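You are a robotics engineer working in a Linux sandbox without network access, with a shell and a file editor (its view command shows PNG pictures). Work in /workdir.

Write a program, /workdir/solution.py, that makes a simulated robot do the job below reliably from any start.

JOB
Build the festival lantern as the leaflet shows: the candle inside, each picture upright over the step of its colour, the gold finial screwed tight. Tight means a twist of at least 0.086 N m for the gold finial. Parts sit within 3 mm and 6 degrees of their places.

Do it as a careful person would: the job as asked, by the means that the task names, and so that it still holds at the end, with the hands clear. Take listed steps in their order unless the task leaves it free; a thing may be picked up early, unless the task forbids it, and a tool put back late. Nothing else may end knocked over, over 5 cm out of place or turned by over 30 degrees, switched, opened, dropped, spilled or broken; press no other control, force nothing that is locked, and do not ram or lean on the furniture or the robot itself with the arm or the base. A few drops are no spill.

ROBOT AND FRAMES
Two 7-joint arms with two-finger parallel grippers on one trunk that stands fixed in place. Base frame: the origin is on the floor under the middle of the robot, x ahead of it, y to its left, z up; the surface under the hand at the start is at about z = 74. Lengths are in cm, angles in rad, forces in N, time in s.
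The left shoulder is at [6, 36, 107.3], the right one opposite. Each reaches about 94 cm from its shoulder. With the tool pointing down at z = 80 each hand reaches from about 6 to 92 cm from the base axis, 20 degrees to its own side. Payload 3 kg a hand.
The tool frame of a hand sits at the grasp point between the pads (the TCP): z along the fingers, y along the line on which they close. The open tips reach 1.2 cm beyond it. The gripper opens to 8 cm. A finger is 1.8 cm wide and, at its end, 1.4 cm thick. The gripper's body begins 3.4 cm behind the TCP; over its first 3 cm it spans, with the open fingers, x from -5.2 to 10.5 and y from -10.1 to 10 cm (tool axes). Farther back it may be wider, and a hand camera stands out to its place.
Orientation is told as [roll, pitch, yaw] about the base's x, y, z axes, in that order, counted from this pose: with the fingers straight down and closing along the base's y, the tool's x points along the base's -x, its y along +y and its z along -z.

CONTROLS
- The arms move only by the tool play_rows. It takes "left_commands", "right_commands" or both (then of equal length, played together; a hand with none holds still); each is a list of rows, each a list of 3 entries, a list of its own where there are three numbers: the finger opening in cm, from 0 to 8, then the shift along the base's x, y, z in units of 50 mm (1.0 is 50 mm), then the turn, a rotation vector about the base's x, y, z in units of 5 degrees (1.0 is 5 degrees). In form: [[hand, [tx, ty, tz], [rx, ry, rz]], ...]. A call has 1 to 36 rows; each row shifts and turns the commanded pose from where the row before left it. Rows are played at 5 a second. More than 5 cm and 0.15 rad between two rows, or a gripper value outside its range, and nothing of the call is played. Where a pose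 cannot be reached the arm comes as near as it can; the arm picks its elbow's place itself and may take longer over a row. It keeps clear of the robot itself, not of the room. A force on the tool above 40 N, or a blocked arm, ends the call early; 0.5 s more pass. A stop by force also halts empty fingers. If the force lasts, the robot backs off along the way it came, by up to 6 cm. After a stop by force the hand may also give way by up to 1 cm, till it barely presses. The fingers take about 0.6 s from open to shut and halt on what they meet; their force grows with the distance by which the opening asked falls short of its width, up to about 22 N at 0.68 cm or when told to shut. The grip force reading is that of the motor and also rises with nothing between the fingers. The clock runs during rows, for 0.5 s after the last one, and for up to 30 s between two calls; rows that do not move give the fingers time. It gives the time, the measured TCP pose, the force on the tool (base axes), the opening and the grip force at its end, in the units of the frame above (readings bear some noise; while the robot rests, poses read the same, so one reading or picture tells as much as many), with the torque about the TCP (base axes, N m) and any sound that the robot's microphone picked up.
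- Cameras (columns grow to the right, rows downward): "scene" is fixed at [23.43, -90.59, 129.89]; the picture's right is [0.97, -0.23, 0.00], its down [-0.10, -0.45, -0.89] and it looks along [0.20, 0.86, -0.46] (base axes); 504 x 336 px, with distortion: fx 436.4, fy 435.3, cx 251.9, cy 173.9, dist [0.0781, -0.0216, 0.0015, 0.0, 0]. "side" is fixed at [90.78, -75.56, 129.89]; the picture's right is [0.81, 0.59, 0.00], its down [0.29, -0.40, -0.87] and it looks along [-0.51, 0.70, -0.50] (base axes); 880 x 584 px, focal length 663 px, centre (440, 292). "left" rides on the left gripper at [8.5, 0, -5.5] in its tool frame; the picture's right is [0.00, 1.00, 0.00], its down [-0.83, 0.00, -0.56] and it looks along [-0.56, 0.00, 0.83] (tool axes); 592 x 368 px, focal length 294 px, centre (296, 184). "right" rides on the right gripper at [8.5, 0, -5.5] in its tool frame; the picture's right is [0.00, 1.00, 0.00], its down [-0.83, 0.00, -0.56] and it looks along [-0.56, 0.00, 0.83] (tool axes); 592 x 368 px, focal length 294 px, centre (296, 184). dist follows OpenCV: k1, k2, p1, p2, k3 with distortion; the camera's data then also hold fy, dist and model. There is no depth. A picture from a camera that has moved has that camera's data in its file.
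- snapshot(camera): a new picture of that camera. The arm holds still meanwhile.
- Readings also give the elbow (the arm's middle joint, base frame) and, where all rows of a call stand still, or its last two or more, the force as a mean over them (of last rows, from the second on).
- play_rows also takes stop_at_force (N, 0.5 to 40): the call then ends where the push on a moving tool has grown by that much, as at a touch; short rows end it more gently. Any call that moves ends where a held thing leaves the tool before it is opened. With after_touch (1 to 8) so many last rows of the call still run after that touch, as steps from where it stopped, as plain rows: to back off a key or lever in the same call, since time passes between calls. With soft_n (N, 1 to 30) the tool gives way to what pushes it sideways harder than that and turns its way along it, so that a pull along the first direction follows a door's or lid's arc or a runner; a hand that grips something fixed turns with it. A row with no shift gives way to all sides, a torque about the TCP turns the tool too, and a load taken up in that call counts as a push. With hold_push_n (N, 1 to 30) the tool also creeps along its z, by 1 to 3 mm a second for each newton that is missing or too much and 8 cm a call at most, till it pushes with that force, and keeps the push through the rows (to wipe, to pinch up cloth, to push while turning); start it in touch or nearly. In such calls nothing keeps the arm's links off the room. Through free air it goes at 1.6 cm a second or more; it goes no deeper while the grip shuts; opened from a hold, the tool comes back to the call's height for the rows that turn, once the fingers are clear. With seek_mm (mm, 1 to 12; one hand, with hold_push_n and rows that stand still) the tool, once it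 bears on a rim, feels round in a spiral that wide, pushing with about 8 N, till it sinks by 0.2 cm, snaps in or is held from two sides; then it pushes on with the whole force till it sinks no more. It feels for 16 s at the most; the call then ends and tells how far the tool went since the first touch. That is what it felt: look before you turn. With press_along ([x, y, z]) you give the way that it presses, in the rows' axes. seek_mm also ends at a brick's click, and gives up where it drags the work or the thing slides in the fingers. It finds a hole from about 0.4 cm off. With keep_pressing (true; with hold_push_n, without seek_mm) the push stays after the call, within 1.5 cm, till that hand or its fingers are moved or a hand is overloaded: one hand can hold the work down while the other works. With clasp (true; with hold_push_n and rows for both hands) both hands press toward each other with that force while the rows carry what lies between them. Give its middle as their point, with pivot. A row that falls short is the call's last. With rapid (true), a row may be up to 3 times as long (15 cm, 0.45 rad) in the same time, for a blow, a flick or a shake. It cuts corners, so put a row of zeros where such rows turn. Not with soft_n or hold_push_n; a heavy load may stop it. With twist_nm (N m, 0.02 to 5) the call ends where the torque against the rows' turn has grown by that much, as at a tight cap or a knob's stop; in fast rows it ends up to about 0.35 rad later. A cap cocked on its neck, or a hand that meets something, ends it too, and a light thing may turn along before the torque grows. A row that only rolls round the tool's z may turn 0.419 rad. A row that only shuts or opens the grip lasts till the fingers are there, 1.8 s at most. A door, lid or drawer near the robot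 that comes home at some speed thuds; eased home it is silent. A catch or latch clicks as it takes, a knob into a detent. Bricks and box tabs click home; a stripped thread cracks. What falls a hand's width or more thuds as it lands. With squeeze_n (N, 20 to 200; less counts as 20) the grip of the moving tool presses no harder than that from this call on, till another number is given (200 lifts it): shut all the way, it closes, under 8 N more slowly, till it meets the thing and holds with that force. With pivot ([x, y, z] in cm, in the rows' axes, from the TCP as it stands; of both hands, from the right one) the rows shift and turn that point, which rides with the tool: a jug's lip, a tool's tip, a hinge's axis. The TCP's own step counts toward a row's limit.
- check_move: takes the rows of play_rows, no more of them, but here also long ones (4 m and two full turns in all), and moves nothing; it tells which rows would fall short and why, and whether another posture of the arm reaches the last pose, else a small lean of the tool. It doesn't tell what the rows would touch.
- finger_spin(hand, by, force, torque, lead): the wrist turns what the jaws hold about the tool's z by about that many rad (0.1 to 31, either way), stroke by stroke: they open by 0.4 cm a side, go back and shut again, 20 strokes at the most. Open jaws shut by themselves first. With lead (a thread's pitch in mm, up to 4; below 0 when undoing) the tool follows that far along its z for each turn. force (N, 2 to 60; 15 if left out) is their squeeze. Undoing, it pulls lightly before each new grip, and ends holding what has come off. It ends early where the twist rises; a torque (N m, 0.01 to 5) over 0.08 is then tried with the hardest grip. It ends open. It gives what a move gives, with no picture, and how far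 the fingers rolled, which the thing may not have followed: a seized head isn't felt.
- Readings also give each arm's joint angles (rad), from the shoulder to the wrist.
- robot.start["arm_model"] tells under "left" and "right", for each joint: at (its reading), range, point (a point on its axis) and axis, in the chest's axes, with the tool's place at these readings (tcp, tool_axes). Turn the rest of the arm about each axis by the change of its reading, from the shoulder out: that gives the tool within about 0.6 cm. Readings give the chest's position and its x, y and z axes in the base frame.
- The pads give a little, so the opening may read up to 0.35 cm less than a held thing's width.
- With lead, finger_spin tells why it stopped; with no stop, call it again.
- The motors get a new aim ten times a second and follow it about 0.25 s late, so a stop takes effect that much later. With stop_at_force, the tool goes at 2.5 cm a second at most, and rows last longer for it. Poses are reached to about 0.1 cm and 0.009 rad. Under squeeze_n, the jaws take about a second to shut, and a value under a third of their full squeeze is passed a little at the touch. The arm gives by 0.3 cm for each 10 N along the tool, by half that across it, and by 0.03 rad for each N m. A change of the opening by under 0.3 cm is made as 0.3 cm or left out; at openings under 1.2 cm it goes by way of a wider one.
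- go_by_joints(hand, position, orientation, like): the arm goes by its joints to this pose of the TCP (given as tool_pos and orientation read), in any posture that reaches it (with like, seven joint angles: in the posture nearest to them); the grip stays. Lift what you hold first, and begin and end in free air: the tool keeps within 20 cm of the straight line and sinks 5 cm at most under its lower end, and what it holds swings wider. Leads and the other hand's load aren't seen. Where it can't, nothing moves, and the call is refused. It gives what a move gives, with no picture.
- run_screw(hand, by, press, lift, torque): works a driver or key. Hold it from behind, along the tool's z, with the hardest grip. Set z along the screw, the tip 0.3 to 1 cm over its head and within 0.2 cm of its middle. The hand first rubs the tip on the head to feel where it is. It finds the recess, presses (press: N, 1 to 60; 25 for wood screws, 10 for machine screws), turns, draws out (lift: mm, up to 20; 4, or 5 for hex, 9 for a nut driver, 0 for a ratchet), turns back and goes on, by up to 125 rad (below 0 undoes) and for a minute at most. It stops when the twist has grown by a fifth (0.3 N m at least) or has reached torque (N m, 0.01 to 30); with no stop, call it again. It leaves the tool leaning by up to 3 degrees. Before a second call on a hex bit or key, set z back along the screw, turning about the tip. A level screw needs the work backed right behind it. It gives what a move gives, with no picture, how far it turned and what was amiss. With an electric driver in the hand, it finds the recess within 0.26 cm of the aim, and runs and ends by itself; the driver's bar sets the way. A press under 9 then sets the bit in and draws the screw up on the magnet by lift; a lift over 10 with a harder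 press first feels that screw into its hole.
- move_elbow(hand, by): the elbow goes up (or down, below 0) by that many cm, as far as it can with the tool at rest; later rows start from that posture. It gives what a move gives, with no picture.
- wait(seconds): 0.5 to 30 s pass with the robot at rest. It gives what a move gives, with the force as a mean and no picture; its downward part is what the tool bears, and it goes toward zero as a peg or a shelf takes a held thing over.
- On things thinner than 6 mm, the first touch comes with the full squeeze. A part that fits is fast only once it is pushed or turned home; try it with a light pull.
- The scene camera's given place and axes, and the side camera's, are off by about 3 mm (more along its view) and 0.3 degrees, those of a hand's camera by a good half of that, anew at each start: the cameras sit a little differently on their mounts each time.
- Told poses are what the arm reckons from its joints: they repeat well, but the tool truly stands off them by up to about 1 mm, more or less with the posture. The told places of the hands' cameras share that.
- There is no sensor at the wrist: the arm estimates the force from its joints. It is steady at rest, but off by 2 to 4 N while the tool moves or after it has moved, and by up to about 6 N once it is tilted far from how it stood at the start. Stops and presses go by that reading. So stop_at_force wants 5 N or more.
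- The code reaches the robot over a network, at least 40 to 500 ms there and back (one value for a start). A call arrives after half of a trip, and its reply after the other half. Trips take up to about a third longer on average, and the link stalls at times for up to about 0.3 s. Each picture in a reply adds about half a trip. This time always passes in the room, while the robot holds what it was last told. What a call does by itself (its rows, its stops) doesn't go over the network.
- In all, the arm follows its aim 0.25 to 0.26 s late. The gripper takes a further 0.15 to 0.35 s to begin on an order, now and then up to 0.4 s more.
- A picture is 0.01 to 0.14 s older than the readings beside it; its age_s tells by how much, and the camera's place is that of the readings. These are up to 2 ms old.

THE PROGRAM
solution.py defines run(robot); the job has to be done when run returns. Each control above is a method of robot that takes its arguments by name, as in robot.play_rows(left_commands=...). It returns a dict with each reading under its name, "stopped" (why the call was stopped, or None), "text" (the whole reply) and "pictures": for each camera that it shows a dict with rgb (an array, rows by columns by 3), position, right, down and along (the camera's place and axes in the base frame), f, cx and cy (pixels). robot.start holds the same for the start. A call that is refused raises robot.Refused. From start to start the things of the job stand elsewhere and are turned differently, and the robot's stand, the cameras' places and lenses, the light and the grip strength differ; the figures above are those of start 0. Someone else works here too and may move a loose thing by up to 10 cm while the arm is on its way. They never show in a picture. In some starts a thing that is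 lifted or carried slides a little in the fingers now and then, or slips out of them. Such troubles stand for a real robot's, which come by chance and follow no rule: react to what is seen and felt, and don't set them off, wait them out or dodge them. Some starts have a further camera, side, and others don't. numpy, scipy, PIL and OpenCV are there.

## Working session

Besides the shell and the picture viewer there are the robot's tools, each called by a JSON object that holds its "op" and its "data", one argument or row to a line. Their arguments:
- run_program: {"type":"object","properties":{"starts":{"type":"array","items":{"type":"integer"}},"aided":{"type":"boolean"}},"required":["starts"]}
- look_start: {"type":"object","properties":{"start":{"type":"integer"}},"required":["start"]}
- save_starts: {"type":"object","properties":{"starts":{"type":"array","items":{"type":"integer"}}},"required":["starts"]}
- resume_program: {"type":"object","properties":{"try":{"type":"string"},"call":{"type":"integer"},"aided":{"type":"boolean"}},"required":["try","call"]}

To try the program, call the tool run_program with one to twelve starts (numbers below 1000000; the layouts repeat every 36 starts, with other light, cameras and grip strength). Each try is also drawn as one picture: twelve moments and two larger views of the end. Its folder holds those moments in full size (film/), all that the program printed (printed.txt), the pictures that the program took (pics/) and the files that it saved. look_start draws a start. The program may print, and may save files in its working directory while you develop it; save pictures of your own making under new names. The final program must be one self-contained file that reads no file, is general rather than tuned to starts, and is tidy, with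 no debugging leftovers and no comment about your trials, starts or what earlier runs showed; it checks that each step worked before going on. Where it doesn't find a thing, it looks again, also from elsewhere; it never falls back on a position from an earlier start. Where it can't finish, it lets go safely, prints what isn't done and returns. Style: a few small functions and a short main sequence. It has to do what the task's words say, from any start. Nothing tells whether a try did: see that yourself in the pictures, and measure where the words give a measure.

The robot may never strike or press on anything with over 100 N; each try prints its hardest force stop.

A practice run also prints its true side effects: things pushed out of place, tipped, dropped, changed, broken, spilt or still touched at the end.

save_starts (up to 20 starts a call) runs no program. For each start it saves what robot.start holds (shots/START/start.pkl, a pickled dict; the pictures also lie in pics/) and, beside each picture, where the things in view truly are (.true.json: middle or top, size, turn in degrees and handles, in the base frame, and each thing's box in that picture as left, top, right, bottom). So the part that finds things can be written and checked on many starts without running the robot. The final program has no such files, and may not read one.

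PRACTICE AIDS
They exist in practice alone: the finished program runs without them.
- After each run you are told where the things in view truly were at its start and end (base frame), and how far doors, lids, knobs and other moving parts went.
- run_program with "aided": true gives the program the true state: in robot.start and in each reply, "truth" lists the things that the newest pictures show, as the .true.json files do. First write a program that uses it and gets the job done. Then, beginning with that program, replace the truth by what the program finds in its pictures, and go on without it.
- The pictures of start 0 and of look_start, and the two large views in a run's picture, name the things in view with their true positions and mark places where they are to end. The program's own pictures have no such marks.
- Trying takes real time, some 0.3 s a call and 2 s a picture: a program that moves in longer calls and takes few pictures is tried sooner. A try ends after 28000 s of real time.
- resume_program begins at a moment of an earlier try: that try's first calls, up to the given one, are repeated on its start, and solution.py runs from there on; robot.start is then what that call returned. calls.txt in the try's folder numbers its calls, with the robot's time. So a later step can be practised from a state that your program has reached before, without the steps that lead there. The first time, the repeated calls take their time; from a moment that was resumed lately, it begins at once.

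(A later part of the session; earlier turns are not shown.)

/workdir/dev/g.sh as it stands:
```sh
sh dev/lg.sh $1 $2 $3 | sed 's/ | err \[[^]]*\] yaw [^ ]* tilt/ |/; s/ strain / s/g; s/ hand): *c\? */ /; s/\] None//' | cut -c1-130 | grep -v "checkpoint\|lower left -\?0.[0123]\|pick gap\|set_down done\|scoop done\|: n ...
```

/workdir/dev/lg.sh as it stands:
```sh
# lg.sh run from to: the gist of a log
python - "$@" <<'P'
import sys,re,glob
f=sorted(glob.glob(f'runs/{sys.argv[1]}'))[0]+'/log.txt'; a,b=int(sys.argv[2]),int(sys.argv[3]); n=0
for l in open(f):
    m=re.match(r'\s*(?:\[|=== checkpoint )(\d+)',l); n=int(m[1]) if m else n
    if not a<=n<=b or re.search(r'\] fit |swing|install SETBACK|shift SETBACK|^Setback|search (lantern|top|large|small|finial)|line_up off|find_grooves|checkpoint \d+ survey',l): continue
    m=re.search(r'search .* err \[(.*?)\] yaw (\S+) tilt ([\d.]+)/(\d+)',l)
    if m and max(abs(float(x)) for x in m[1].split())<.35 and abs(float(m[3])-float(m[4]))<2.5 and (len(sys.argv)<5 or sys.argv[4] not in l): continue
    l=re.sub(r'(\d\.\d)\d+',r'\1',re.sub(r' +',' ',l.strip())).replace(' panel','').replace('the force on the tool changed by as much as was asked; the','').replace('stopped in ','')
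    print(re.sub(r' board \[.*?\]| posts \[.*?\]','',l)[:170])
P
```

```bash
cd /workdir; ls runs | tail -15; wc -l src/*.py; sh dev/g.sh 060_start32 250 560 | cut -c1-220 | head -150
```

```text
059_start27
060_start10
060_start12
060_start23
060_start27
060_start28
060_start32
060_start36
060_start38
060_start39
060_start40
060_start41
060_start43
sima
simb
  324 src/1_geometry.py
  336 src/2_vision.py
  213 src/3_arm.py
  893 src/4_job.py
 1766 total
[274] plan large roof: right take [ 52.3 -24.1 78.2] lean 0 yaw 103 s0.1 give [47.5 -0.5 93.6] lean 0 yaw 90 s0.0
[303] inspect small roof at [47.3 40.5 76.4] tilt 10 slope 86
[304] plan small roof: left take [47.3 40.8 77.9] lean 4 yaw -120 s0.9 give [47.6 -0.6 96.1] lean 8 yaw -91 s0.1
[333] plan finial: left take [31.6 4.3 77.2] lean 8 yaw -24 s0.6 give [47.5 -0.4 97.6] lean 7 yaw -90 s0.1
[360] line_up SETBACK the lantern is not where it was
[362] STOP row 14 (left the force on the tool passed its limit at 47 N (the reading [([-1.9, 0.3, 1.1], [31.7, 4.1, 84.8])
[362] set_down SETBACK the left arm was stopped on its way
[363] STOP row 2 (left [([-1.0, -0.2, 0.5], [31.7, 4.1, 84.9])
[363] lower left 10.9 f [-1. -0.2 0.5]
[380] confirm SETBACK the top frame does not sit in its place
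[384] inspect SETBACK the top frame is not where it was
[418] confirm SETBACK the top frame does not sit in its place
[453] confirm SETBACK the top frame does not sit in its place
[487] confirm SETBACK the top frame does not sit in its place
[522] confirm SETBACK the top frame does not sit in its place
[557] confirm SETBACK the top frame does not sit in its place
```

```bash
cd /workdir; cat src/4_job.py | sed -n 1,460p
```

```text
# ---------------------------------------------------------------- the job

TRIES = 12
TWIST = 0.15  # N m, safely over the 0.086 that count as tight
HOVER = 0.6  # how far above its first contact a part is lined up
FIRM = np.array([0.2, 0.2, 0.08, 0.003, 0.003, 0.03])  # spread of a part that stands in the lantern
LEANING = np.array([0.08, 0.08, 0.03, 0.01, 0.01, 0.04])  # spread of a post about its foot
GRIPPED = np.array([0.15, 0.08, 0.3, 0.008, 0.012, 0.008])  # spread of a part in the fingers
PITCHES = (0, -0.13, 0.13, -0.26, 0.26, -0.42, 0.42)  # of the hand against the part's axis
SCOOP = 0.66  # lean of the hand when its lower finger gets under the rim of a lying panel
SKIM = 0.12  # how far that finger stays over the floor, on which it would stick
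BITE = 3.0  # how far the fingertips reach past the rim in the end
ASTRIDE = 1.5  # opening of the fingers when they run along a panel
LOOKOUTS = (((-17, 19, 0, 0.1), (-9, 19, 0, 0.5)),  # x and y from the plinth, yaw and slant of the left camera
            ((-10, 32, -QUARTER, 0.45), (10, 20, -QUARTER, 0.45)),
            ((-16, 12, 0, 0.4), (3, 30, -1.2, 0.35)))


def backed(tool, distance):
    return tool @ up(-distance)


def at_height(tool, height):
    return up(max(height - tool[2, 3], 0)) @ tool


def apart(a, b):
    """Gives the distance and the angle between two poses."""
    return norm((a - b)[:3, 3]), norm(turn_of(inv(a) @ b))


def line(*corners):
    """Gives points along straight legs, about a finger's width apart."""
    legs = [np.linspace(a, b, 2 + int(norm(np.subtract(b, a)) / 1.5))[1:] for a, b in pairwise(corners)]
    return np.vstack([corners[0], *legs])


def variants(part):
    return [spin(2 * np.pi * k / part.turns) for k in range(part.turns)]


def clear_of_palm(part, grasp):
    return backed(grasp, max(-2.8 - put(inv(grasp), part.shape.corners)[:, 2].min(), 0))


def grasp_of(part, angle, aside=0):
    """Gives the tool's pose in the part's frame, pitched by angle."""
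    height = part.grip + (2.7 if part.thin else 0.7) * abs(np.sin(angle))
    return clear_of_palm(part, pose((aside, 0, height)) @ pitch(angle) @ DOWN)


def ways_to(part, places):
    """Gives the grasps that bring a standing part to one of the places, each with its goals and a cost."""
    goals = [place @ turn for place in places for turn in variants(part)]
    return [(grasp_of(part, angle, aside), goals, 15 * abs(angle) + 3 * abs(aside))
            for aside in ((0, -2.3, 2.3) if part.thin else (0,)) for angle in PITCHES]


def rackings(panel):
    """Gives the stances in which a panel may be let go in a slot, each with a cost for how it ends.

    Next best to upright is with its top away from the robot, since a hand can stand it up from there.
    """
    ends = [turn @ pitch(k * QUARTER) for turn, k in product(variants(panel), range(4))]
    return [(panel.resting(end @ pitch(skew), 0.5), 60 * tilt_of(end) - 25 * end[0, 2] + 15 * abs(skew))
            for end, skew in product(ends, (0, -0.42, 0.42))]


def ways_to_rack(panel, slots):
    """Gives grasps all round a panel's rim, with the goals at which it stands in a slot, at best upright."""
    ways, half = [], panel.shape.high - panel.shape.middle
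    others = [slot for slot in slots if norm(slot[:2, 3] - panel.middle()[:2]) > 2]
    stances = [(stance, slots if stance[:3, 2] @ panel.pose[:3, 2] < 0.85 else others, cost)
               for stance, cost in rackings(panel)]
    for x, z, angle, inset in product(*[(-1, -0.5, 0, 0.5, 1)] * 2, np.arange(16) * np.pi / 8, (1.8, 0.9)):
        grasp = clear_of_palm(panel, pose(panel.shape.middle + (half - inset) * (x, 0, z)) @ pitch(angle) @ DOWN)
        depth = (half - abs(grasp[:3, 3] - panel.shape.middle))[::2].min()
        if max(abs(x), abs(z)) == 1 and 0.8 < depth < 1.9:
            ways += [(grasp, [slot @ stance for slot in places], cost + 12 * (1.8 - depth))
                     for stance, places, cost in stances if tilt_of(stance @ grasp @ DOWN) < 0.9]
    return ways


def least_height(lean):
    """Gives how high over the floor the TCP of a leaning hand has to be."""
    return 1.2 * np.cos(lean) + abs(np.sin(lean)) + 0.45


def ways_upright(part, spots):
    """Gives the grasps for a lying part, each with the goals at which it stands or falls upright and a cost."""
    ways, floor = [], part.corners()[:, 2].min()
    for end, waist, lean, side in product(part.ends, part.waists, (0.8, 0.6, 0.4, 0.2, 0), (0, np.pi)):
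        angle = tilt_of(part.pose @ end) - lean
        rise = max(floor + least_height(lean) - put(part.pose @ end, (0, 0, waist))[2], 0)
        grasp = pose((-rise, 0, waist)) @ pitch(-angle) @ spin(side) @ DOWN
        tilt = 0 if part.name == 'post' else max(angle - (0.8 if side else 0.43), 0)
        stance = part.resting(pitch(tilt), 0)
        stance = up(max(least_height(angle - tilt) - (stance @ grasp)[2, 3], 0)) @ stance @ inv(end)
        goals = [spot @ spin(k * np.pi / 6) @ stance for spot in spots for k in range(12)]
        if tilt < 0.75:
            ways.append((end @ grasp, goals, 25 * tilt + 3 * tilt_of(end)))
    return ways


def ways_aside(part, spots):
    """Gives grasps from above, turned any way, that carry a lying part as it lies to one of the spots."""
    ways, floor = [], part.corners()[:, 2].min()
    heading = np.arctan2(part.pose[1, 2], part.pose[0, 2])
    stance = part.resting(pose(turn=turn_of(part.pose)), 0)
    goals = [spot @ spin(k * np.pi / 3) @ stance for spot in spots for k in range(6)]
    heights = (1.3, 3.7, 6.2, 8.7, 11.1) if part.name == 'post' else (0.4 * part.shape.high[2],)
    for height, yaw, angle in product(heights, np.arange(16) * np.pi / 8, (0, 0.35, -0.35, 0.7, -0.7)):
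        point = at_height(pose(put(part.pose, (0, 0, height))), floor + least_height(angle))
        grasp = inv(part.pose) @ point @ spin(heading + yaw) @ pitch(angle) @ DOWN
        if part.span(grasp) < 6:
            ways.append((grasp, goals, 35 + 3 * part.span(grasp)))
    return ways


def face_of(panel):
    """Gives the frame in the middle of a lying panel with z up and y toward its top."""
    return spin(np.pi * (panel.pose[2, 1] > 0)) @ pose(panel.shape.middle) @ roll(QUARTER)


def hinge_of(panel, rim):
    """Gives the frame under a lying panel's rim (0 is its foot) with y across the panel, and how far it is across."""
    length = (panel.shape.high - panel.shape.low)[0 if rim % 2 else 2]
    return face_of(panel) @ spin(rim * QUARTER) @ pose((0, -length / 2, -THICKNESS / 2)), length


def scooping(hinge, length, side, room, count):
    """Gives the openings and tool poses that take up a lying panel, count of them for each stage, if any.

    The lower finger gets under the rim across from the hinge and raises it, always pushing a little,
    till the panel is as steep as the fingers. These then slide on over it and close in.
    """
    (x, y, z), rim = hinge[:3, 1], put(hinge, (0, length, 0))
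    level, slope = pose(hinge[:3, 3]) @ spin(np.arctan2(-x, y)), np.arcsin(z)
    bite = min((rim[2] - room.floor(rim) - 1.4 * np.sin(SCOOP) - SKIM) / np.cos(SCOOP), 0.8)
    if bite < 0.05 or abs(hinge[2, 0]) > 0.3 or slope > 0.9:
        return []
    steep = max(QUARTER - SCOOP + 0.1, slope + 0.3)
    stages = [(-1, slope, bite, 8), (0.4, slope, bite, 8), (1.5, slope + 0.3, bite, 8),
              (2.2, steep, bite, 8), (2.2, steep, BITE, 8), (2.2, steep, BITE, 1.3)]
    steps, path = [np.linspace(a, b, count + 1)[1:] for a, b in pairwise(stages)], []
    for push, rise, reach, gap in np.vstack([stages[0], *steps]):
        rim = level @ pose((0, -push, 0)) @ roll(rise) @ pose((0, length, 0)) @ roll(-rise)
        path.append((gap, rim @ roll(-SCOOP) @ pose((0, -gap / 2, 1.2 - reach)) @ spin(side) @ DOWN))
    return path


def scooped(panel, rim, side):
    """Gives the grasp that scooping about a rim ends in."""
    hinge, length = hinge_of(panel, rim)
    return hinge @ pose((0, length + 1.2 - BITE, THICKNESS / 2)) @ roll(-QUARTER) @ spin(side) @ DOWN


def ploughing(straight, leaning, heading):
    """Gives the ends of a stroke astride of a straight panel that slides a leaning one along it, if they touch."""
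    x, y, z = straight.pose[:3, 1] * np.sign(straight.pose[:3, 1] @ (leaning.middle() - straight.middle()))
    plane = pose(straight.middle()) @ spin(np.arctan2(-x, y))
    way = np.sign(plane[:3, 0] @ heading)
    own, other = (put(inv(plane) @ part.pose, part.shape.wire) * (way, 1, 1) for part in (straight, leaning))
    height = max(own[:, 2].max(), other[:, 2].max()) - 2.6
    face = own[own[:, 2] > height - 1.2, 1].max(initial=-1)
    near = other[(other[:, 1] < face + 1.4) & (other[:, 2] > height - 0.8) & (abs(other[:, 0]) < 6), 0]
    if abs(z) > 0.17 or not len(near):
        return []
    ends = min(own[:, 0].min(), other[:, 0].min()) - 2, max(near.min() + 0.6, own[:, 0].min() + 2.8)
    return [plane @ pose((way * x, face + 0.15 - ASTRIDE / 2, height)) for x in ends]


def brinks(board, panel, flat):
    """Gives the shifts that make a panel that lies flat jut over the board's edge, and the way in which it juts."""
    half = board.shape.high
    edges = [((side * half[0], y, 0), (side, 0, 0)) for side, y in product((-1, 1), range(-30, 31, 2))]
    edges += [((x, -half[1], 0), (0, -1, 0)) for x in range(-12, 3, 2)]
    for (point, outward), rim in product(edges, range(4)):
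        hinge, length = hinge_of(panel, rim)
        across = (flat @ hinge)[:3, 1]
        if across @ board.pose[:3, :3] @ outward > 0.68:
            yield put(board.pose, point) - put(flat @ hinge, (0, 0.71 * length, 0)), rim, across


def tidy_pose(part):
    """Stands a part that is nearly upright straight, and turns a leaning round one so that a grasp is level."""
    lean, yaw = lean_and_yaw(part.pose)
    if norm(lean) < (0.08 if part.turns == ROUND else 0.025):
        lean = np.zeros(3)
    if part.turns == ROUND and lean.any():
        yaw += wrap(np.arctan2(-lean[0], lean[1]) - yaw, 2 * np.pi / part.turns)
    part.pose = pose(part.middle(), lean) @ spin(yaw) @ pose(-part.shape.middle)


class Job:
    def __init__(self, robot):
        self.robot = robot
        self.arms = [Arm(robot, 'left'), Arm(robot, 'right')]
        self.board, self.plinth, self.parts = make_kit()
        self.lookouts = cycle(LOOKOUTS)
        self.tried = Counter()  # how often each part was gone for by each arm in each way
        self.tight = False

    def scene(self):
        return [part for part in (self.plinth, *self.parts) if part.pose is not None]

    def built(self):
        return [self.plinth, *(part for part in self.parts if part.seated)]

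    def due(self):
        """Gives the parts that the leaflet's next step still needs; those that have failed again and again go last."""
        loose = [part for part in self.parts if not part.seated]
        return sorted((part for part in loose if part.step == loose[0].step), key=lambda part: self.tried[part] // 2)

    def lantern(self):
        return Part('lantern', joined(*self.built()), pose=self.plinth.pose)

    # ------------------------------------------------------------ getting about

    def room(self, *skip):
        return Room(self.board, [part for part in self.scene() if part not in skip], self.arms)

    def park(self, but=None):
        """Takes the arms out of the way."""
        for arm in self.arms:
            spot = pose((48, 42 * arm.sign - 4, 117)) @ DOWN
            if arm is not but and apart(arm.tool(), spot)[0] > 2:
                self.cross(arm, spot)

    def travel(self, arm, goal):
        self.park(but=arm)
        self.cross(arm, goal)

    def reach(self, arm, goal):
        self.travel(arm, goal)
        if apart(arm.tool(), goal)[0] > 1:
            raise Setback(f'the {arm.side} arm falls short of its aim')

    def route(self, arm, goal):
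        """Gives the ends of the lowest safe way across to above the goal."""
        start, boxes = arm.tool(), hand_boxes(8)
        if self.board.pose is None:
            return start, goal
        if arm.load:
            held = put(arm.hold, arm.load.shape.corners)
            boxes = np.vstack([boxes, [[held.min(0), held.max(0) + (0, 0, 0.7)]]])
        room = self.room(arm.load)
        for height in [*np.arange(goal[2, 3], 116, 1.5), 116]:
            leg = at_height(start, height), at_height(goal, height)
            if all(room.headroom(arm, tool, boxes) > 1.8 for tool in arm.waypoints(leg, 2, 0.2)):
                break
        return leg

    def cross(self, arm, goal):
        """Goes up, across, and gently down to the goal."""
        arrived = arm.move(*self.route(arm, goal), step=3 if arm.load else 4)
        arm.straighten()
        if not arrived or (apart(arm.tool(), goal)[0] > 0.4 and not arm.move(goal, step=1.5)):
            raise Setback(f'the {arm.side} arm was stopped on its way')

    # ------------------------------------------------------------ finding things

    def survey(self):
        """Looks over the table, each time from other spots, and finds the lantern and the loose parts."""
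        views = []
        centre = (55, 0) if self.plinth.pose is None else self.plinth.pose[:2, 3]
        for arm, (x, y, yaw, slant) in product(self.arms, next(self.lookouts)):
            spot = np.clip(centre[0] + x, 34, 72), np.clip(centre[1] + y * arm.sign, -44, 36), 118
            arm.opening = 8
            self.travel(arm, camera_at(spot, yaw * arm.sign, slant))
            views.append(arm.look())
        self.find_lantern(views)
        self.find_loose([part for part in self.parts if not part.seated], views)
        fitted = self.built()[1:]
        for part in fitted:
            share, length = outline_match(part, views, self.scene(), (True, 0.4, 4))
            part.seated = share > 0.3 or length < 30
        self.find_loose([part for part in fitted if not part.seated], views)
        self.pair_posts()

    def find_lantern(self, views):
        if self.board.pose is None and find_board(self.board, views) < 0.3:
            self.board.pose = None
            raise Setback('the board is not to be seen')
        lantern, before = self.lantern(), self.plinth.pose
        score = search(lantern, views, [])
        unmoved = before is not None and max(apart(before, lantern.pose)) < 1
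        if score < (0.4 if unmoved else 0.7):
            raise Setback('the lantern is not to be seen')
        self.move_lantern(lantern.pose)

    def move_lantern(self, place):
        for part in self.built()[1:]:
            part.pose = place @ inv(self.plinth.pose) @ part.pose
        self.plinth.pose = place

    def find_loose(self, parts, views):
        for part in sorted(parts, key=lambda part: -part.shape.high[:2].min()):
            before = part.pose
            if search(part, views, self.scene(), hints=self.free_slots(part) if part.thin else ()) < 0.9:
                part.pose = before

    def pair_posts(self):
        """Gives each free corner the standing post that is as far to the left among the others."""
        posts = [part for part in self.scene() if part.name == 'post' and part.home is None]
        places = sorted((post.pose for post in posts), key=lambda place: place[1, 3])
        for post, place in zip(sorted(posts, key=lambda post: self.seat_of(post)[1, 3]), places):
            post.pose = place

    def free_spots(self, part, keep_free):
        """Gives a few bare spots on the board, well away from tall things and not far from the part."""
        grid = np.mgrid[-14:15:2, -34:35:2, :1].reshape(3, -1).T
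        spots, points = put(self.board.pose, grid), self.room(part).points
        points = np.vstack([points[points[:, 2] > BOARD + 0.05], *keep_free])
        gaps = abs(spots[:, None, :2] - points[:, :2]).max(2) - part.shape.high[0]
        room = (gaps - 0.7 * (points[:, 2] - BOARD)).min(1).clip(None, 6)
        costs = 0.08 * norm(spots - part.middle(), axis=1) + (abs(grid) - (10, 30, 0)).clip(0).sum(1) - room
        chosen = []
        for k in np.argsort(costs):
            if len(chosen) < 4 and gaps[k].min() > 0.5 and all(norm(spots[k] - other) > 7 for other in chosen):
                chosen.append(spots[k])
        return [pose(spot) for spot in chosen]

    def free_slots(self, panel):
        points = np.vstack([put(part.pose, part.shape.wire) for part in self.scene() if part is not panel])
        slots = [self.board.pose @ slot for slot in SLOTS]
        return [slot for slot in slots if not (abs(put(inv(slot), points)[:, :2]) < (4.6, 1)).all(1).any()]

    def look_from_two_sides(self, arm, hover):
        room, views = self.room(), []
        asides = {y: up(2) @ hover @ pose((0, y * arm.sign, 0)) for y in (-7, 7, -4, 4)}
        best = min(asides, key=lambda y: room.effort(arm, [asides[y]], 8) - abs(y))
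        for tool in (asides[best], hover):
            self.travel(arm, tool)
            views.append(arm.look())
        return views

    def look_for(self, arm, part, hover):
        """Measures a loose part from beside and from where the hand hovers, and gives the views."""
        before, views = part.pose, self.look_from_two_sides(arm, hover)
        if search(part, views, self.scene(), part.middle()) < 0.9:
            part.pose = None
            raise Setback(f'the {part.name} is not where it was')
        tidy_pose(part)
        part.pose = min((part.pose @ turn for turn in variants(part)), key=lambda frame: apart(frame, before)[1])
        return views

    def locate(self, arm, part, hover):
        """Measures a loose part and tells whether it is as was thought."""
        before = part.pose
        self.look_for(arm, part, hover)
        distance, angle = apart(part.pose, before)
        return distance < 0.8 and angle < (0.1 if part.lies() else 0.3)

    def viewpoint(self, part, place):
        """Gives an arm and its pose for a close look at a part at this place."""
        room, options = self.room(), []
        middle, face = put(place, part.shape.middle), place[:3, 1] * part.thin
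        for arm, yaw, slant, distance in product(self.arms, np.arange(12) * np.pi / 6, (0.1, 0.4, 0.7), (21, 27)):
            along = (camera_at(np.zeros(3), yaw, slant) @ MOUNT)[:3, 2]
            tool = camera_at(middle - distance * along, yaw, slant)
            options.append((room.effort(arm, [tool], 8) + distance / 3 - 15 * abs(along @ face), arm, tool))
        return min(options, key=lambda option: option[0])[1:]

    def inspect(self, part):
        """Looks closely at a part that has been astray, to learn how it lies and which end of a panel is its top."""
        arm, tool = self.viewpoint(part, part.pose)
        arm.opening = 8
        views = self.look_for(arm, part, tool)
        if part.thin:
            fit(self.board, views, self.scene(), (0.3, 0.3, 0.02, 0.001, 0.001, 0.004), OUTLINE[-1:] + DETAIL)
            self.board.pose = levelled(self.board.pose, BOARD)
            find_top(part, views, self.scene())

    def measure_lantern(self, views, part):
        """Makes sure that the lantern is still there, and updates its pose and that of what the part rests on."""
        lantern, built = self.lantern(), self.built()
        rest = [other for other in self.scene() if other not in built]
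        fit(lantern, views, rest, FIRM)
        share, length = outline_match(lantern, views, rest)
        if share < 0.4 and length > 60:
            raise Setback('the lantern is not where it was')
        if part.covers and any(arm.load for arm in self.arms):
            return
        self.move_lantern(lantern.pose)
        for other in part.rests_on:
            spread = LEANING if other.name == 'post' else FIRM
            if outline_match(other, views, self.scene())[1] > 15:
                fit(other, views, self.scene(), spread, OUTLINE[-2:] + DETAIL, lantern.pose @ other.seat, np.eye(4))
                if outline_match(other, views, self.scene())[0] < 0.35:
                    raise Setback(f'a {other.name} is out of its place')

    def seat_of(self, part):
        """Gives where the part belongs, going by the tops of what it rests on."""
        seat = self.plinth.pose @ part.seat
        if not part.rests_on:
            return seat
        tops = [pyramid('', (1, other.shape.high[2]))[0][1] for other in part.rests_on]
        meant = np.vstack([put(self.plinth.pose @ other.seat, top) for other, top in zip(part.rests_on, tops)])
        found = np.vstack([put(other.pose, top) for other, top in zip(part.rests_on, tops)])
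        a, b = meant - meant.mean(0), found - found.mean(0)
        angle = np.arctan2(np.cross(a, b)[:, 2].sum(), (a * b)[:, :2].sum())
        return pose(found.mean(0)) @ spin(angle) @ pose(-meant.mean(0)) @ seat

    def sits(self, part, views):
        """Tells whether the views show the part in its seat, or somewhere on its thread, and if so updates its pose."""
        before, play = part.pose, part.thread / 2
        part.pose = seat = up(play) @ self.seat_of(part)
        fit(part, views, self.scene(), (0.15, 0.15, 0.15 + play, 0.02, 0.02, 0.05))
        x, y, z = part.middle() - put(seat, part.shape.middle)
        share, length = outline_match(part, views, self.scene())
        shows = (share > 0.4 or length < 20) and outline_match(part, views, self.scene(), (False, 0, 1))[0] > 0.45
        if shows and norm((x, y, max(abs(z) - play, 0))) < 0.45 and apart(seat, part.pose)[1] < 0.09:
            return True
        part.pose = before
        return False

    def confirm(self, arm, part, hover):
        """Makes sure from two sides that the part is in its seat."""
        views = self.look_from_two_sides(arm, hover)
        self.measure_lantern(views, part)
        part.seated = self.sits(part, views)
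        if not part.seated:
            raise Setback(f'the {part.name} does not sit in its place')

    def fell_home(self, part):
        """Tells whether a part that got lost, or that was last seen over its seat, is in it."""
        seat = self.seat_of(part)
        if part.home is not None and (part.pose is None or norm((part.pose - seat)[:2, 3]) < 3):
            arm, tool = self.viewpoint(part, seat)
            with suppress(Setback):
                self.confirm(arm, part, tool)
        return part.seated

    # ------------------------------------------------------------ taking things

    def plan(self, part, ways):
        """Chooses an arm, a grasp and one of its goals, if any will do, and turns the part's frame to suit the grasp."""
        room, options = self.room(part), []

        def effort(arm, place, grasp, rise):
            tool = place @ grasp
            tools = tool, backed(tool, 4), backed(tool, 8), up(5) @ tool, up(rise) @ tool
            return room.effort(arm, tools, part.span(grasp) + 2)

        for k, (grasp, goals, cost) in sorted(enumerate(ways), key=lambda entry: entry[1][2]):
            if sum(option[0] < cost + 5 for option in options) > 20:
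                break
            for arm in self.arms:
                takes = [(take, turn) for turn in variants(part) if (take := effort(arm, part.pose @ turn, grasp, 12)) < np.inf]
                gives = [(effort(arm, goal, grasp, part.depth + 3), goal) for goal in goals if takes]
                options += [(take + give + cost + 2 * self.tried[part, arm, k], arm, k, turn, goal)
                            for (take, turn), (give, goal) in product(takes, gives) if give < np.inf]
        for _, arm, k, turn, goal in sorted(options, key=lambda option: option[0])[:20]:
            grasp = ways[k][0]
            take, give = part.pose @ turn @ grasp, goal @ grasp
            self.park(but=arm)
            if arm.can_follow(*self.route(arm, backed(take, 7)), take, up(12) @ take, up(part.depth + 3) @ give, give):
```

```bash
cd /workdir; cat src/4_job.py | sed -n 460,900p
```

```text
            if arm.can_follow(*self.route(arm, backed(take, 7)), take, up(12) @ take, up(part.depth + 3) @ give, give):
                self.tried[part, arm, k] += 1
                part.pose = part.pose @ turn
                return arm, grasp, goal
        return None

    def enclose(self, arm, part, grasp):
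        """Goes down round the part, makes sure that it is still there and centres the fingers on it."""
        self.reach(arm, backed(part.pose @ grasp, 6))
        arm.grip(part.span(grasp) + 2)
        tool = arm.tool()
        for attempt in range(4):
            arm.move(part.pose @ grasp, start=tool, step=0.4, stop_at_force=10)
            view = arm.look()
            tool = view.tool
            fit(part, [view], self.scene(), FIRM)
            if outline_match(part, [view], self.scene())[0] < 0.3:
                break
            tidy_pose(part)
            if (abs((inv(tool) @ part.pose @ grasp)[:3, 3]) < (0.2, 0.06 + 0.04 * attempt, 0.2)).all():
                return
        self.let_go(arm, part, grasp)
        raise Setback(f'the fingers do not get round the {part.name}')

    def pick(self, arm, part, grasp):
        """Takes a part, and takes it anew if it slides down in the fingers as they rise."""
        for last in (False, False, True):
            self.enclose(arm, part, grasp)
            self.lift(arm, part, grasp)
            if last or (arm.tool() - part.pose @ grasp)[2, 3] < 0.6:
                break
            self.lower(arm, arm.tool(), arm.source @ inv(arm.hold))
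            part.pose = arm.source
            self.let_go(arm, part, grasp)

    def lift(self, arm, part, grasp):
        """Shuts the fingers, makes sure that they have the part and nothing else, and raises it a little."""
        arm.grip(0)
        arm.pinch, span = arm.read('finger_gap'), part.span(grasp)
        if not max((0.3 if part.lies() else 0.6) * span - 0.1, 0.1) < arm.pinch < 1.1 * span + 0.2:
            self.let_go(arm, part, grasp)
            raise Setback(f'the fingers missed the {part.name}')
        arm.load, arm.source, arm.grasp, arm.hold = part, part.pose, grasp, inv(grasp)
        part.seated, part.home = False, part.pose if part.home is None else part.home
        arm.move(up(2) @ arm.tool(), step=0.7)
        self.measure_hold(arm)

    def let_go(self, arm, part, grasp):
        arm.load = None
        arm.grip(part.span(grasp) + 2)
        arm.move(backed(arm.tool(), 6), step=1.5)

    def measure_hold(self, arm):
        """Takes a picture and finds in it how the part sits in the fingers, in which it may have slid down."""
        view, part, scene, results = arm.look(), arm.load, self.scene(), []
        for sag in np.arange(0, 2.5, 0.6):
            part.pose = up(-sag) @ view.tool @ inv(arm.grasp)
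            stretch = fit(part, [view], scene, GRIPPED, OUTLINE + CREASES + DETAIL, pivot=arm.grasp)
            match = sum(outline_match(part, [view], scene, stage)[0] for stage in ((True, 0, 2), (False, 0, 1)))
            results.append((match - 0.02 * (stretch ** 2 + sag), part.pose))
        part.pose = max(results, key=lambda result: result[0])[1]
        arm.hold = inv(view.tool) @ part.pose
        return view

    # ------------------------------------------------------------ putting things

    def line_up(self, arm, turn):
        """Brings the held part over its seat, turned so; gives the tool's pose as it is and as it should be."""
        part = arm.load
        rise = up(part.depth + HOVER)
        aside = pose((0, -4 * part.thin, 1.8))  # clear of the step of its colour, and of the seat if it has slid
        self.reach(arm, rise @ self.seat_of(part) @ aside @ turn @ inv(arm.hold))
        view = self.measure_hold(arm)
        for attempt in range(8):
            part.pose = view.tool @ arm.hold
            if attempt < 3:
                self.measure_lantern([view], part)
            goal = rise @ self.seat_of(part) @ turn
            if part.turns == ROUND:
                goal = goal @ spin(lean_and_yaw(inv(goal) @ part.pose)[1])
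            shift, angle = (goal - part.pose)[:3, 3], apart(goal, part.pose)[1]
            if abs(shift[:2]).max() < 0.045 + 0.01 * attempt and angle < 0.012 and abs(shift[2]) < 0.2:
                return view.tool, pose(shift) @ view.tool
            arm.move((goal @ inv(part.pose) if angle > 0.007 else pose(shift)) @ view.tool, start=view.tool, step=0.5)
            view = arm.look()
        raise Setback(f'the {part.name} cannot be lined up')

    def find_grooves(self, arm, start, above):
        """Starts a panel between its posts and sways it, so that a post that rides on its edge drops on."""
        entered = up(-HOVER - 2) @ above
        if arm.move(entered, start=start, step=0.25, stop_at_force=8):
            arm.move(*(entered @ pose((0, y, 0)) for y in (0.3, -0.3, 0)), start=entered, step=0.07, stop_at_force=8)
        return arm.look().tool

    def lower(self, arm, start, end):
        """Goes down to the end pose or till something bears, and gives how much of the way is left."""
        if start[2, 3] - end[2, 3] > 4:
            if not arm.move(up(2) @ end, start=start, step=0.3, stop_at_force=8):
                return arm.tool()[2, 3] - end[2, 3]
            start = arm.look().tool
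        arm.move(up(-0.1) @ end, start=start, step=0.15, stop_at_force=8)
        return arm.tool()[2, 3] - end[2, 3]

    def insert(self, arm, turn):
        part = arm.load
        for ahead in (0, 0, 0.15, -0.15, 0):  # along the camera's view, where it judges least well
            start, above = self.line_up(arm, turn @ pose((ahead, 0, 0)))
            if part.thin:
                start = self.find_grooves(arm, start, above)
            end = up(part.slide + part.thread - HOVER - part.depth) @ above
            if self.lower(arm, start, end) < 0.45 and part.snug:
                arm.press()
            if arm.tool()[2, 3] - end[2, 3] < 0.3:
                return
            arm.move(above, step=0.5)
        raise Setback(f'the {part.name} does not go in')

    def check_seated(self, arm, part):
        part.pose = self.seat_of(part)
        part.seated = self.sits(part, [arm.look()])
        if not part.seated:
            self.confirm(arm, part, arm.tool())

    def set_down(self, arm, place):
        """Stands the held part at a place, feeling for the slot if that is in a rack, and lets go."""
        part = arm.load
        self.reach(arm, up(2.5) @ place @ inv(arm.hold))
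        self.measure_hold(arm)
        for aside in (0, 0.12, -0.12, 0.24, -0.24, 0):
            end = place @ inv(arm.hold) @ pose((0, aside, 0))
            arm.move(up(1.8) @ end, step=0.5)
            if self.lower(arm, arm.look().tool, end) < 0.5 or not part.racked:
                break
        part.pose = arm.tool() @ arm.hold
        self.let_go(arm, part, arm.grasp)

    # ------------------------------------------------------------ parts that have gone astray

    def shift(self, part, keep_free=()):
        """Brings a part to where it stands upright, or at least free; tells whether a hand can do that."""
        if part.thin:
            ways = ways_to_rack(part, self.free_slots(part))
        else:
            spots = self.free_spots(part, keep_free)
            ways = (ways_upright if part.lies() else ways_to)(part, spots)
            ways += ways_aside(part, spots) if part.lies() or part.turns == ROUND else []
        if not (plan := self.plan(part, ways)):
            return False
        arm, grasp, goal = plan
        if self.locate(arm, part, backed(part.pose @ grasp, 7)):
            self.pick(arm, part, grasp)
            self.set_down(arm, goal)
            if part.name == 'post' and part.pose[2, 2] < -0.5:
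                part.pose = part.pose @ part.ends[1]
        return True

    def movable(self, part):
        return [other for other in self.scene() if other not in (part, *self.built()) and not other.thin]

    def make_room(self, part):
        """Takes the loose thing away that crowds a part most; tells whether there is one that can be taken."""
        def crowding(other):
            corners = other.corners()
            return (0.7 * (corners[:, 2] - BOARD) - norm(corners[:, :2] - part.middle()[:2], axis=1)).max()

        crowd = sorted(self.movable(part), key=crowding, reverse=True)
        return any(self.shift(other, [part.middle() + (0, 0, 10)]) for other in crowd if crowding(other) > -6)

    def separate(self, panel):
        """Slides one of two panels that lean together along the other, so that it juts; tells whether it could."""
        def off_slot(part):
            slots = put(inv(part.pose) @ self.board.pose, [put(slot, (0, 0, 1)) for slot in SLOTS])
            return abs(slots[:, 1]).min() + 5 * abs(part.pose[2, 1])

        for other in [other for other in self.scene() if other.thin and not other.seated and other is not panel]:
            pair = sorted((panel, other), key=off_slot)
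            room, stroke = self.room(*pair), ploughing(*pair, self.board.pose[:3, 0])
            options = [(room.effort(arm, [end @ spin(side) @ DOWN for end in stroke], ASTRIDE), arm, side)
                       for arm, side in product(self.arms, (0, np.pi)) if stroke]
            if options and np.isfinite((best := min(options, key=lambda option: option[0]))[0]):
                self.plough(*best[1:], *pair)
                return True
        return False

    def plough(self, arm, side, straight, leaning):
        arm.opening = ASTRIDE
        self.reach(arm, up(5) @ ploughing(straight, leaning, self.board.pose[:3, 0])[0] @ spin(side) @ DOWN)
        view = arm.look()
        fit(straight, [view], self.scene(), (0.1, 0.2, 0.1, 0.03, 0.003, 0.01))
        if stroke := [end @ spin(side) @ DOWN for end in ploughing(straight, leaning, self.board.pose[:3, 0])]:
            arm.move(*stroke, start=view.tool, step=0.3, stop_at_force=12)
            arm.move(backed(arm.tool(), 6), step=1)
        self.inspect(straight)
        self.inspect(leaning)

    def ways_into_rack(self, arm, panel, grasp):
        """Gives the goals at which an arm with this grasp can stand a panel in a slot, with their costs, best first."""
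        room, options = self.room(panel), []
        for slot, (stance, cost) in product(self.free_slots(panel), rackings(panel)):
            tool = slot @ stance @ grasp
            options.append((cost + room.effort(arm, [tool, backed(tool, 6), up(5) @ tool], 2.3), slot @ stance))
        return sorted((option for option in options if np.isfinite(option[0])), key=lambda option: option[0])

    def scoops(self, panel):
        """Gives the arms, hinge rims and sides with which a panel, once scooped up, can be racked, and their costs."""
        return [(cost / 12 + 3 * self.tried[panel, arm, rim, side], arm, rim, side)
                for arm, rim, side in product(self.arms, range(4), (0, np.pi))
                for cost, _ in self.ways_into_rack(arm, panel, scooped(panel, rim, side))[:1]]

    @staticmethod
    def scoops_at(panel, place, room, scoops):
        """Gives those of the scoops that will do for a panel that lies at this place, the easiest first."""
        options = []
        for cost, arm, rim, side in scoops:
            hinge, length = hinge_of(panel, rim)
            path = scooping(place @ hinge, length, side, room, 1)
            efforts = list(takewhile(np.isfinite, (room.effort(arm, [up(0.2) @ tool], gap) for gap, tool in path)))
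            if path and len(efforts) == len(path):
                options.append((cost + max(efforts), arm, rim, side))
        return sorted(options, key=lambda option: option[0])

    def scoop(self, panel):
        """Takes up a lying panel by a rim that has room under it, and racks it; tells whether there is such a rim."""
        room = self.room(panel)
        for _, arm, rim, side in self.scoops_at(panel, panel.pose, room, self.scoops(panel)):
            self.tried[panel, arm, rim, side] += 1
            hinge, length = hinge_of(panel, rim)
            path = scooping(panel.pose @ hinge, length, side, room, 8)
            self.park(but=arm)
            if arm.can_follow(*self.route(arm, up(2.5) @ path[0][1]), *(tool for _, tool in path[::8])):
                self.get_under(arm, panel, path)
                self.lift(arm, panel, scooped(panel, rim, side))
                self.rack(arm)
                return True
        return False

    def get_under(self, arm, panel, path):
        """Feels for the floor with the lower finger, and follows the path just over it."""
        arm.opening, start = path[0]
        self.reach(arm, up(2.5) @ start)
        touched = not arm.move(up(-0.8) @ start, start=arm.look().tool, step=0.2, stop_at_force=6)
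        tool = arm.look().tool
        rise = up(max((tool - start)[2, 3] + SKIM, -0.2) if touched else 0)
        if rise[2, 3] > 0.6 or not arm.trace(tool, [(gap, rise @ goal) for gap, goal in path]):
            arm.move(backed(arm.tool(), 3), step=0.5)
            raise Setback(f'the fingers do not get under the {panel.name}')

    def rack(self, arm):
        """Stands the held panel in a slot, as near to upright as the hand can."""
        arm.source = None
        for _, goal in self.ways_into_rack(arm, arm.load, arm.grasp):
            if arm.can_follow(*self.route(arm, up(2.5) @ goal @ arm.grasp), goal @ arm.grasp):
                return self.set_down(arm, goal)
        raise Setback(f'no slot can take the {arm.load.name}')


    def in_track(self, panel, flat, track):
        """Gives for each thing how deep a flat panel runs into it on a track of shifts."""
        face, half, depths = flat @ face_of(panel), (panel.shape.high - panel.shape.middle)[::2], {}
        for thing in {self.board, *self.scene()} - {panel}:
            points = put(inv(face) @ thing.pose, thing.shape.wire)
            points = points[abs(points[:, 2] - 0.8) < 0.85, :2]
            depth = (half - abs(points - (track @ face[:3, :2])[:, None])).min(2)
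            depths[thing] = depth[:, depth[0] < 0].max(initial=0)
        return depths

    def tracks_to_brink(self, panel, flat):
        """Gives the best tracks to where a flat panel can be scooped, each with its cost and what has to stay free."""
        movable, scoops, tracks = self.movable(panel), self.scoops(panel), []
        room = self.room(panel, *movable)
        for shift, rim, across in brinks(self.board, panel, flat):
            by_rim = [way for way in scoops if way[2] == rim and 0.7 < norm(shift) < 32]
            for cost, *_ in self.scoops_at(panel, pose(shift) @ flat, room, by_rim)[:1]:
                for bend in shift * ((0.5, 0.5, 0), (0.1, 0.9, 0), (0.9, 0.1, 0)):
                    track, lane = line((0, 0, 0), bend, shift), line((0, 0, 0), bend, shift, shift + 10 * across)
                    jam = sum(min(3 * depth, 10) if thing in movable else 40 * depth
                              for thing, depth in self.in_track(panel, flat, lane).items())
                    tracks.append((cost + len(track) / 2 + jam, track, lane))
        return sorted(tracks, key=lambda entry: entry[0])[:12]

    def clear_lane(self, panel, flat, lane):
        """Takes a loose thing out of the lane that a panel has to slide along; tells whether it did."""
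        depths, outline = self.in_track(panel, flat, lane), put(flat, panel.shape.wire)[::3]
        return any(self.shift(other, [outline + shift for shift in lane[::2]])
                   for other in self.movable(panel) if depths[other] > 0.5)

    def drag(self, panel):
        """Slides a lying panel toward the board's edge, as far as the hand has room; tells whether there is a way."""
        face = levelled(panel.pose @ face_of(panel), BOARD + THICKNESS / 2)
        flat, room, options = face @ inv(face_of(panel)), self.room(panel), []
        tracks = self.tracks_to_brink(panel, flat) if abs(panel.pose[2, 1]) > 0.8 else []
        if tracks and self.clear_lane(panel, flat, tracks[0][2]):
            return True
        holds = [face @ pose((x, y, 1.6)) @ spin(k * np.pi / 6) @ DOWN
                 for x, y, k in product((-2.8, 0, 2.8), (-3.6, 0, 3.6), range(12))]
        for (cost, track, _), arm, (k, hold) in product(tracks, self.arms, enumerate(holds)):
            tools = list(takewhile(room.on_board, (pose(shift) @ hold for shift in track)))
            efforts = list(takewhile(lambda effort: effort < 18, (room.effort(arm, [tool], 0) for tool in tools)))
            if len(efforts) >= min(4, len(track)):
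                cost += max(efforts) + norm((hold - face)[:2, 3]) / 2 + 8 * np.sqrt(len(track) - len(efforts))
                options.append((cost + 5 * self.tried[panel, 'drag', k // 12], arm, k, tools[:len(efforts)]))
        if not options:
            return False
        _, arm, k, tools = min(options, key=lambda option: option[0])
        self.tried[panel, 'drag', k // 12] += 1
        arm.opening = 0
        self.reach(arm, at_height(up(2) @ tools[0], panel.corners()[:, 2].max() + 2))
        arm.drag(*tools)
        panel.pose = tools[-1] @ inv(tools[0]) @ flat
        return True

    def retrieve(self, part):
        """Does one thing that helps with a part that no hand can take straight to its seat."""
        remedies = [self.shift, *(self.separate, self.scoop, self.drag) * part.thin, self.make_room]
        if not any(remedy(part) for remedy in remedies):
            raise Setback(f'no hand can take the {part.name}')

    # ------------------------------------------------------------ the steps

    def take_back(self, part):
        """Returns a part to where it came from, as what it rests on has to be fitted anew."""
        plan = self.plan(part, ways_to(part, [part.home]))
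        if not plan:
            raise Setback(f'no hand can take the {part.name} out again')
        arm, grasp, goal = plan
        self.locate(arm, part, backed(part.pose @ grasp, 7))
        self.pick(arm, part, grasp)
        arm.move(up(part.depth) @ arm.tool(), step=0.7)
        self.set_down(arm, goal)

    def approach(self, part):
        """Plans how to fit a part and brings the hand over it; gives the arm, the grasp and the turn in the seat."""
        for _ in range(8):
            if part.home is not None or tilt_of(part.pose) > 0.15:
                self.inspect(part)
            seat = up(part.slide + 0.5) @ self.seat_of(part)
            plan = not part.lies() and self.plan(part, ways_to(part, [seat]))
            if not plan:
                self.retrieve(part)
                continue
            arm, grasp, goal = plan
            if part.covers:
                self.travel(arm, up(part.depth + HOVER) @ goal @ grasp)
                self.measure_lantern([arm.look()], part)
            if self.locate(arm, part, backed(part.pose @ grasp, 7)):
                return arm, grasp, inv(seat) @ goal
        raise Setback(f'the {part.name} cannot be brought to stand free')

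    def install(self, part):
        self.tried[part] += 1
        if self.fell_home(part):
            return
        if part.pose is None:
            raise Setback(f'the {part.name} is not to be seen')
        arm, grasp, turn = self.approach(part)
        self.pick(arm, part, grasp)
        self.insert(arm, turn)
        self.let_go(arm, part, grasp)
        self.check_seated(arm, part)

    def tighten(self, finial):
        """Screws the finial down till the twist rises, and makes sure that it has come home."""
        arm, grasp = min(product(self.arms, (turn @ grasp_of(finial, 0) for turn in variants(finial))),
                         key=lambda option: option[0].strain(finial.pose @ option[1]))
        self.confirm(arm, finial, backed(finial.pose @ grasp, 5))
        tidy_pose(finial)
        self.enclose(arm, finial, up(-0.1) @ grasp)
        stopped = None
        for _ in range(5):
            stopped = stopped or arm.screw(TWIST)
        self.let_go(arm, finial, grasp)
        if 'twist' not in (stopped or ''):
            raise Setback('the finial does not get tight')
        self.confirm(arm, finial, arm.tool())
        if (finial.pose - self.seat_of(finial))[2, 3] > 0.35:
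            raise Setback('the finial has not come home')
        self.tight = True

    def free_hands(self):
        """Puts what is held back, or failing that, lowers it till it bears and lets go."""
        for arm in self.arms:
            if arm.load and arm.source is not None:
                with suppress(Setback):
                    self.set_down(arm, arm.source)
            if part := arm.load:
                self.lower(arm, arm.tool(), up(TABLE - arm.tool()[2, 3]) @ arm.tool())
                part.pose = arm.tool() @ arm.hold
                self.let_go(arm, part, arm.grasp)

    def carry_on(self):
        """Takes stock, and does in the leaflet's order what is still to do."""
        self.free_hands()
        for _ in LOOKOUTS:
            self.survey()
            if all(part.pose is not None for part in self.parts):
                break
        for part in reversed(self.parts):
            if part.seated and not all(other.seated for other in part.rests_on):
                self.take_back(part)
        while due := self.due():
            self.install(due[0])
        self.tighten(self.parts[-1])

    def attempt(self, step):
        """Runs a step and tells whether it went through."""
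        try:
            step()
        except (Setback, self.robot.Refused) as setback:
            print(f'Setback: {setback}.')
            return False
        return True

    def get_ready(self):
        for arm in self.arms:
            arm.calibrate()
            arm.move(at_height(arm.tool(), 110))

    def report(self):
        missing = [f'the {part.name} is not in its place' for part in self.parts if not part.seated]
        if missing or not self.tight:
            print('Not done:', '; '.join([*missing, 'the finial is not screwed tight']) + '.')
        else:
            print('The lantern is built and the finial is tight.')


def run(robot):
    job = Job(robot)
    job.attempt(job.get_ready)
    for _ in range(TRIES):
        if job.attempt(job.carry_on):
            break
    job.attempt(job.free_hands)
    job.attempt(job.park)
    job.report()
```

```bash
cd /workdir; awk '/^\[ ?3[3-9][0-9]/' runs/060_start32/log.txt | cut -c1-260 | head -80; head -5 runs/060_start32/log.txt; ls runs/060_start32 | head -20
```

```text
[332] check_seated small roof [-0.08   0.023 -0.036 -0.003  0.005  0.002]
[333] plan finial: left take [31.6  4.3 77.2] lean 8 yaw -24 strain 0.6 give [47.5 -0.4 97.6] lean 7 yaw -90 strain 0.1
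[350] pick gap 2.48 force 24.9
[355] line_up off [ 0.02   0.03   1.621 -0.001  0.001  0.003] f [-1.  -0.7  1.8]
[356] lower left 0.31 f [-1.8  0.1  7.1] posts []
[360] line_up SETBACK the lantern is not where it was
[360] install SETBACK the lantern is not where it was
[362] set_down SETBACK the left arm was stopped on its way
[363] lower left 10.91 f [-1.  -0.2  0.5] posts []
[380] confirm SETBACK the top frame does not sit in its place
[384] inspect SETBACK the top frame is not where it was
[384] install SETBACK the top frame is not where it was
[1] calibrate [0.117 0.063 0.153 0.    0.    0.   ]
[3] calibrate [ 0.039 -0.186  0.192  0.     0.     0.   ]
   [14] fit board d=[-0.169 -0.238 -0.042 -0.001  0.002 -0.023] out=0.85/279 det=0.51/1200
   [14] fit board d=[ 0.01   0.016 -0.058 -0.002  0.003 -0.   ] out=0.83/281 det=0.53/1202
   [14] search lantern 1.81 at [47.537 -0.347 76.404] tilt 0.1 yaw -90.4
calls.txt
ck0014.pkl
ck0042.pkl
ck0064.pkl
ck0087.pkl
ck0108.pkl
ck0133.pkl
ck0162.pkl
ck0194.pkl
ck0221.pkl
ck0246.pkl
ck0272.pkl
ck0298.pkl
ck0332.pkl
ck0375.pkl
ck0393.pkl
ck0403.pkl
ck0413.pkl
ck0428.pkl
ck0438.pkl
```

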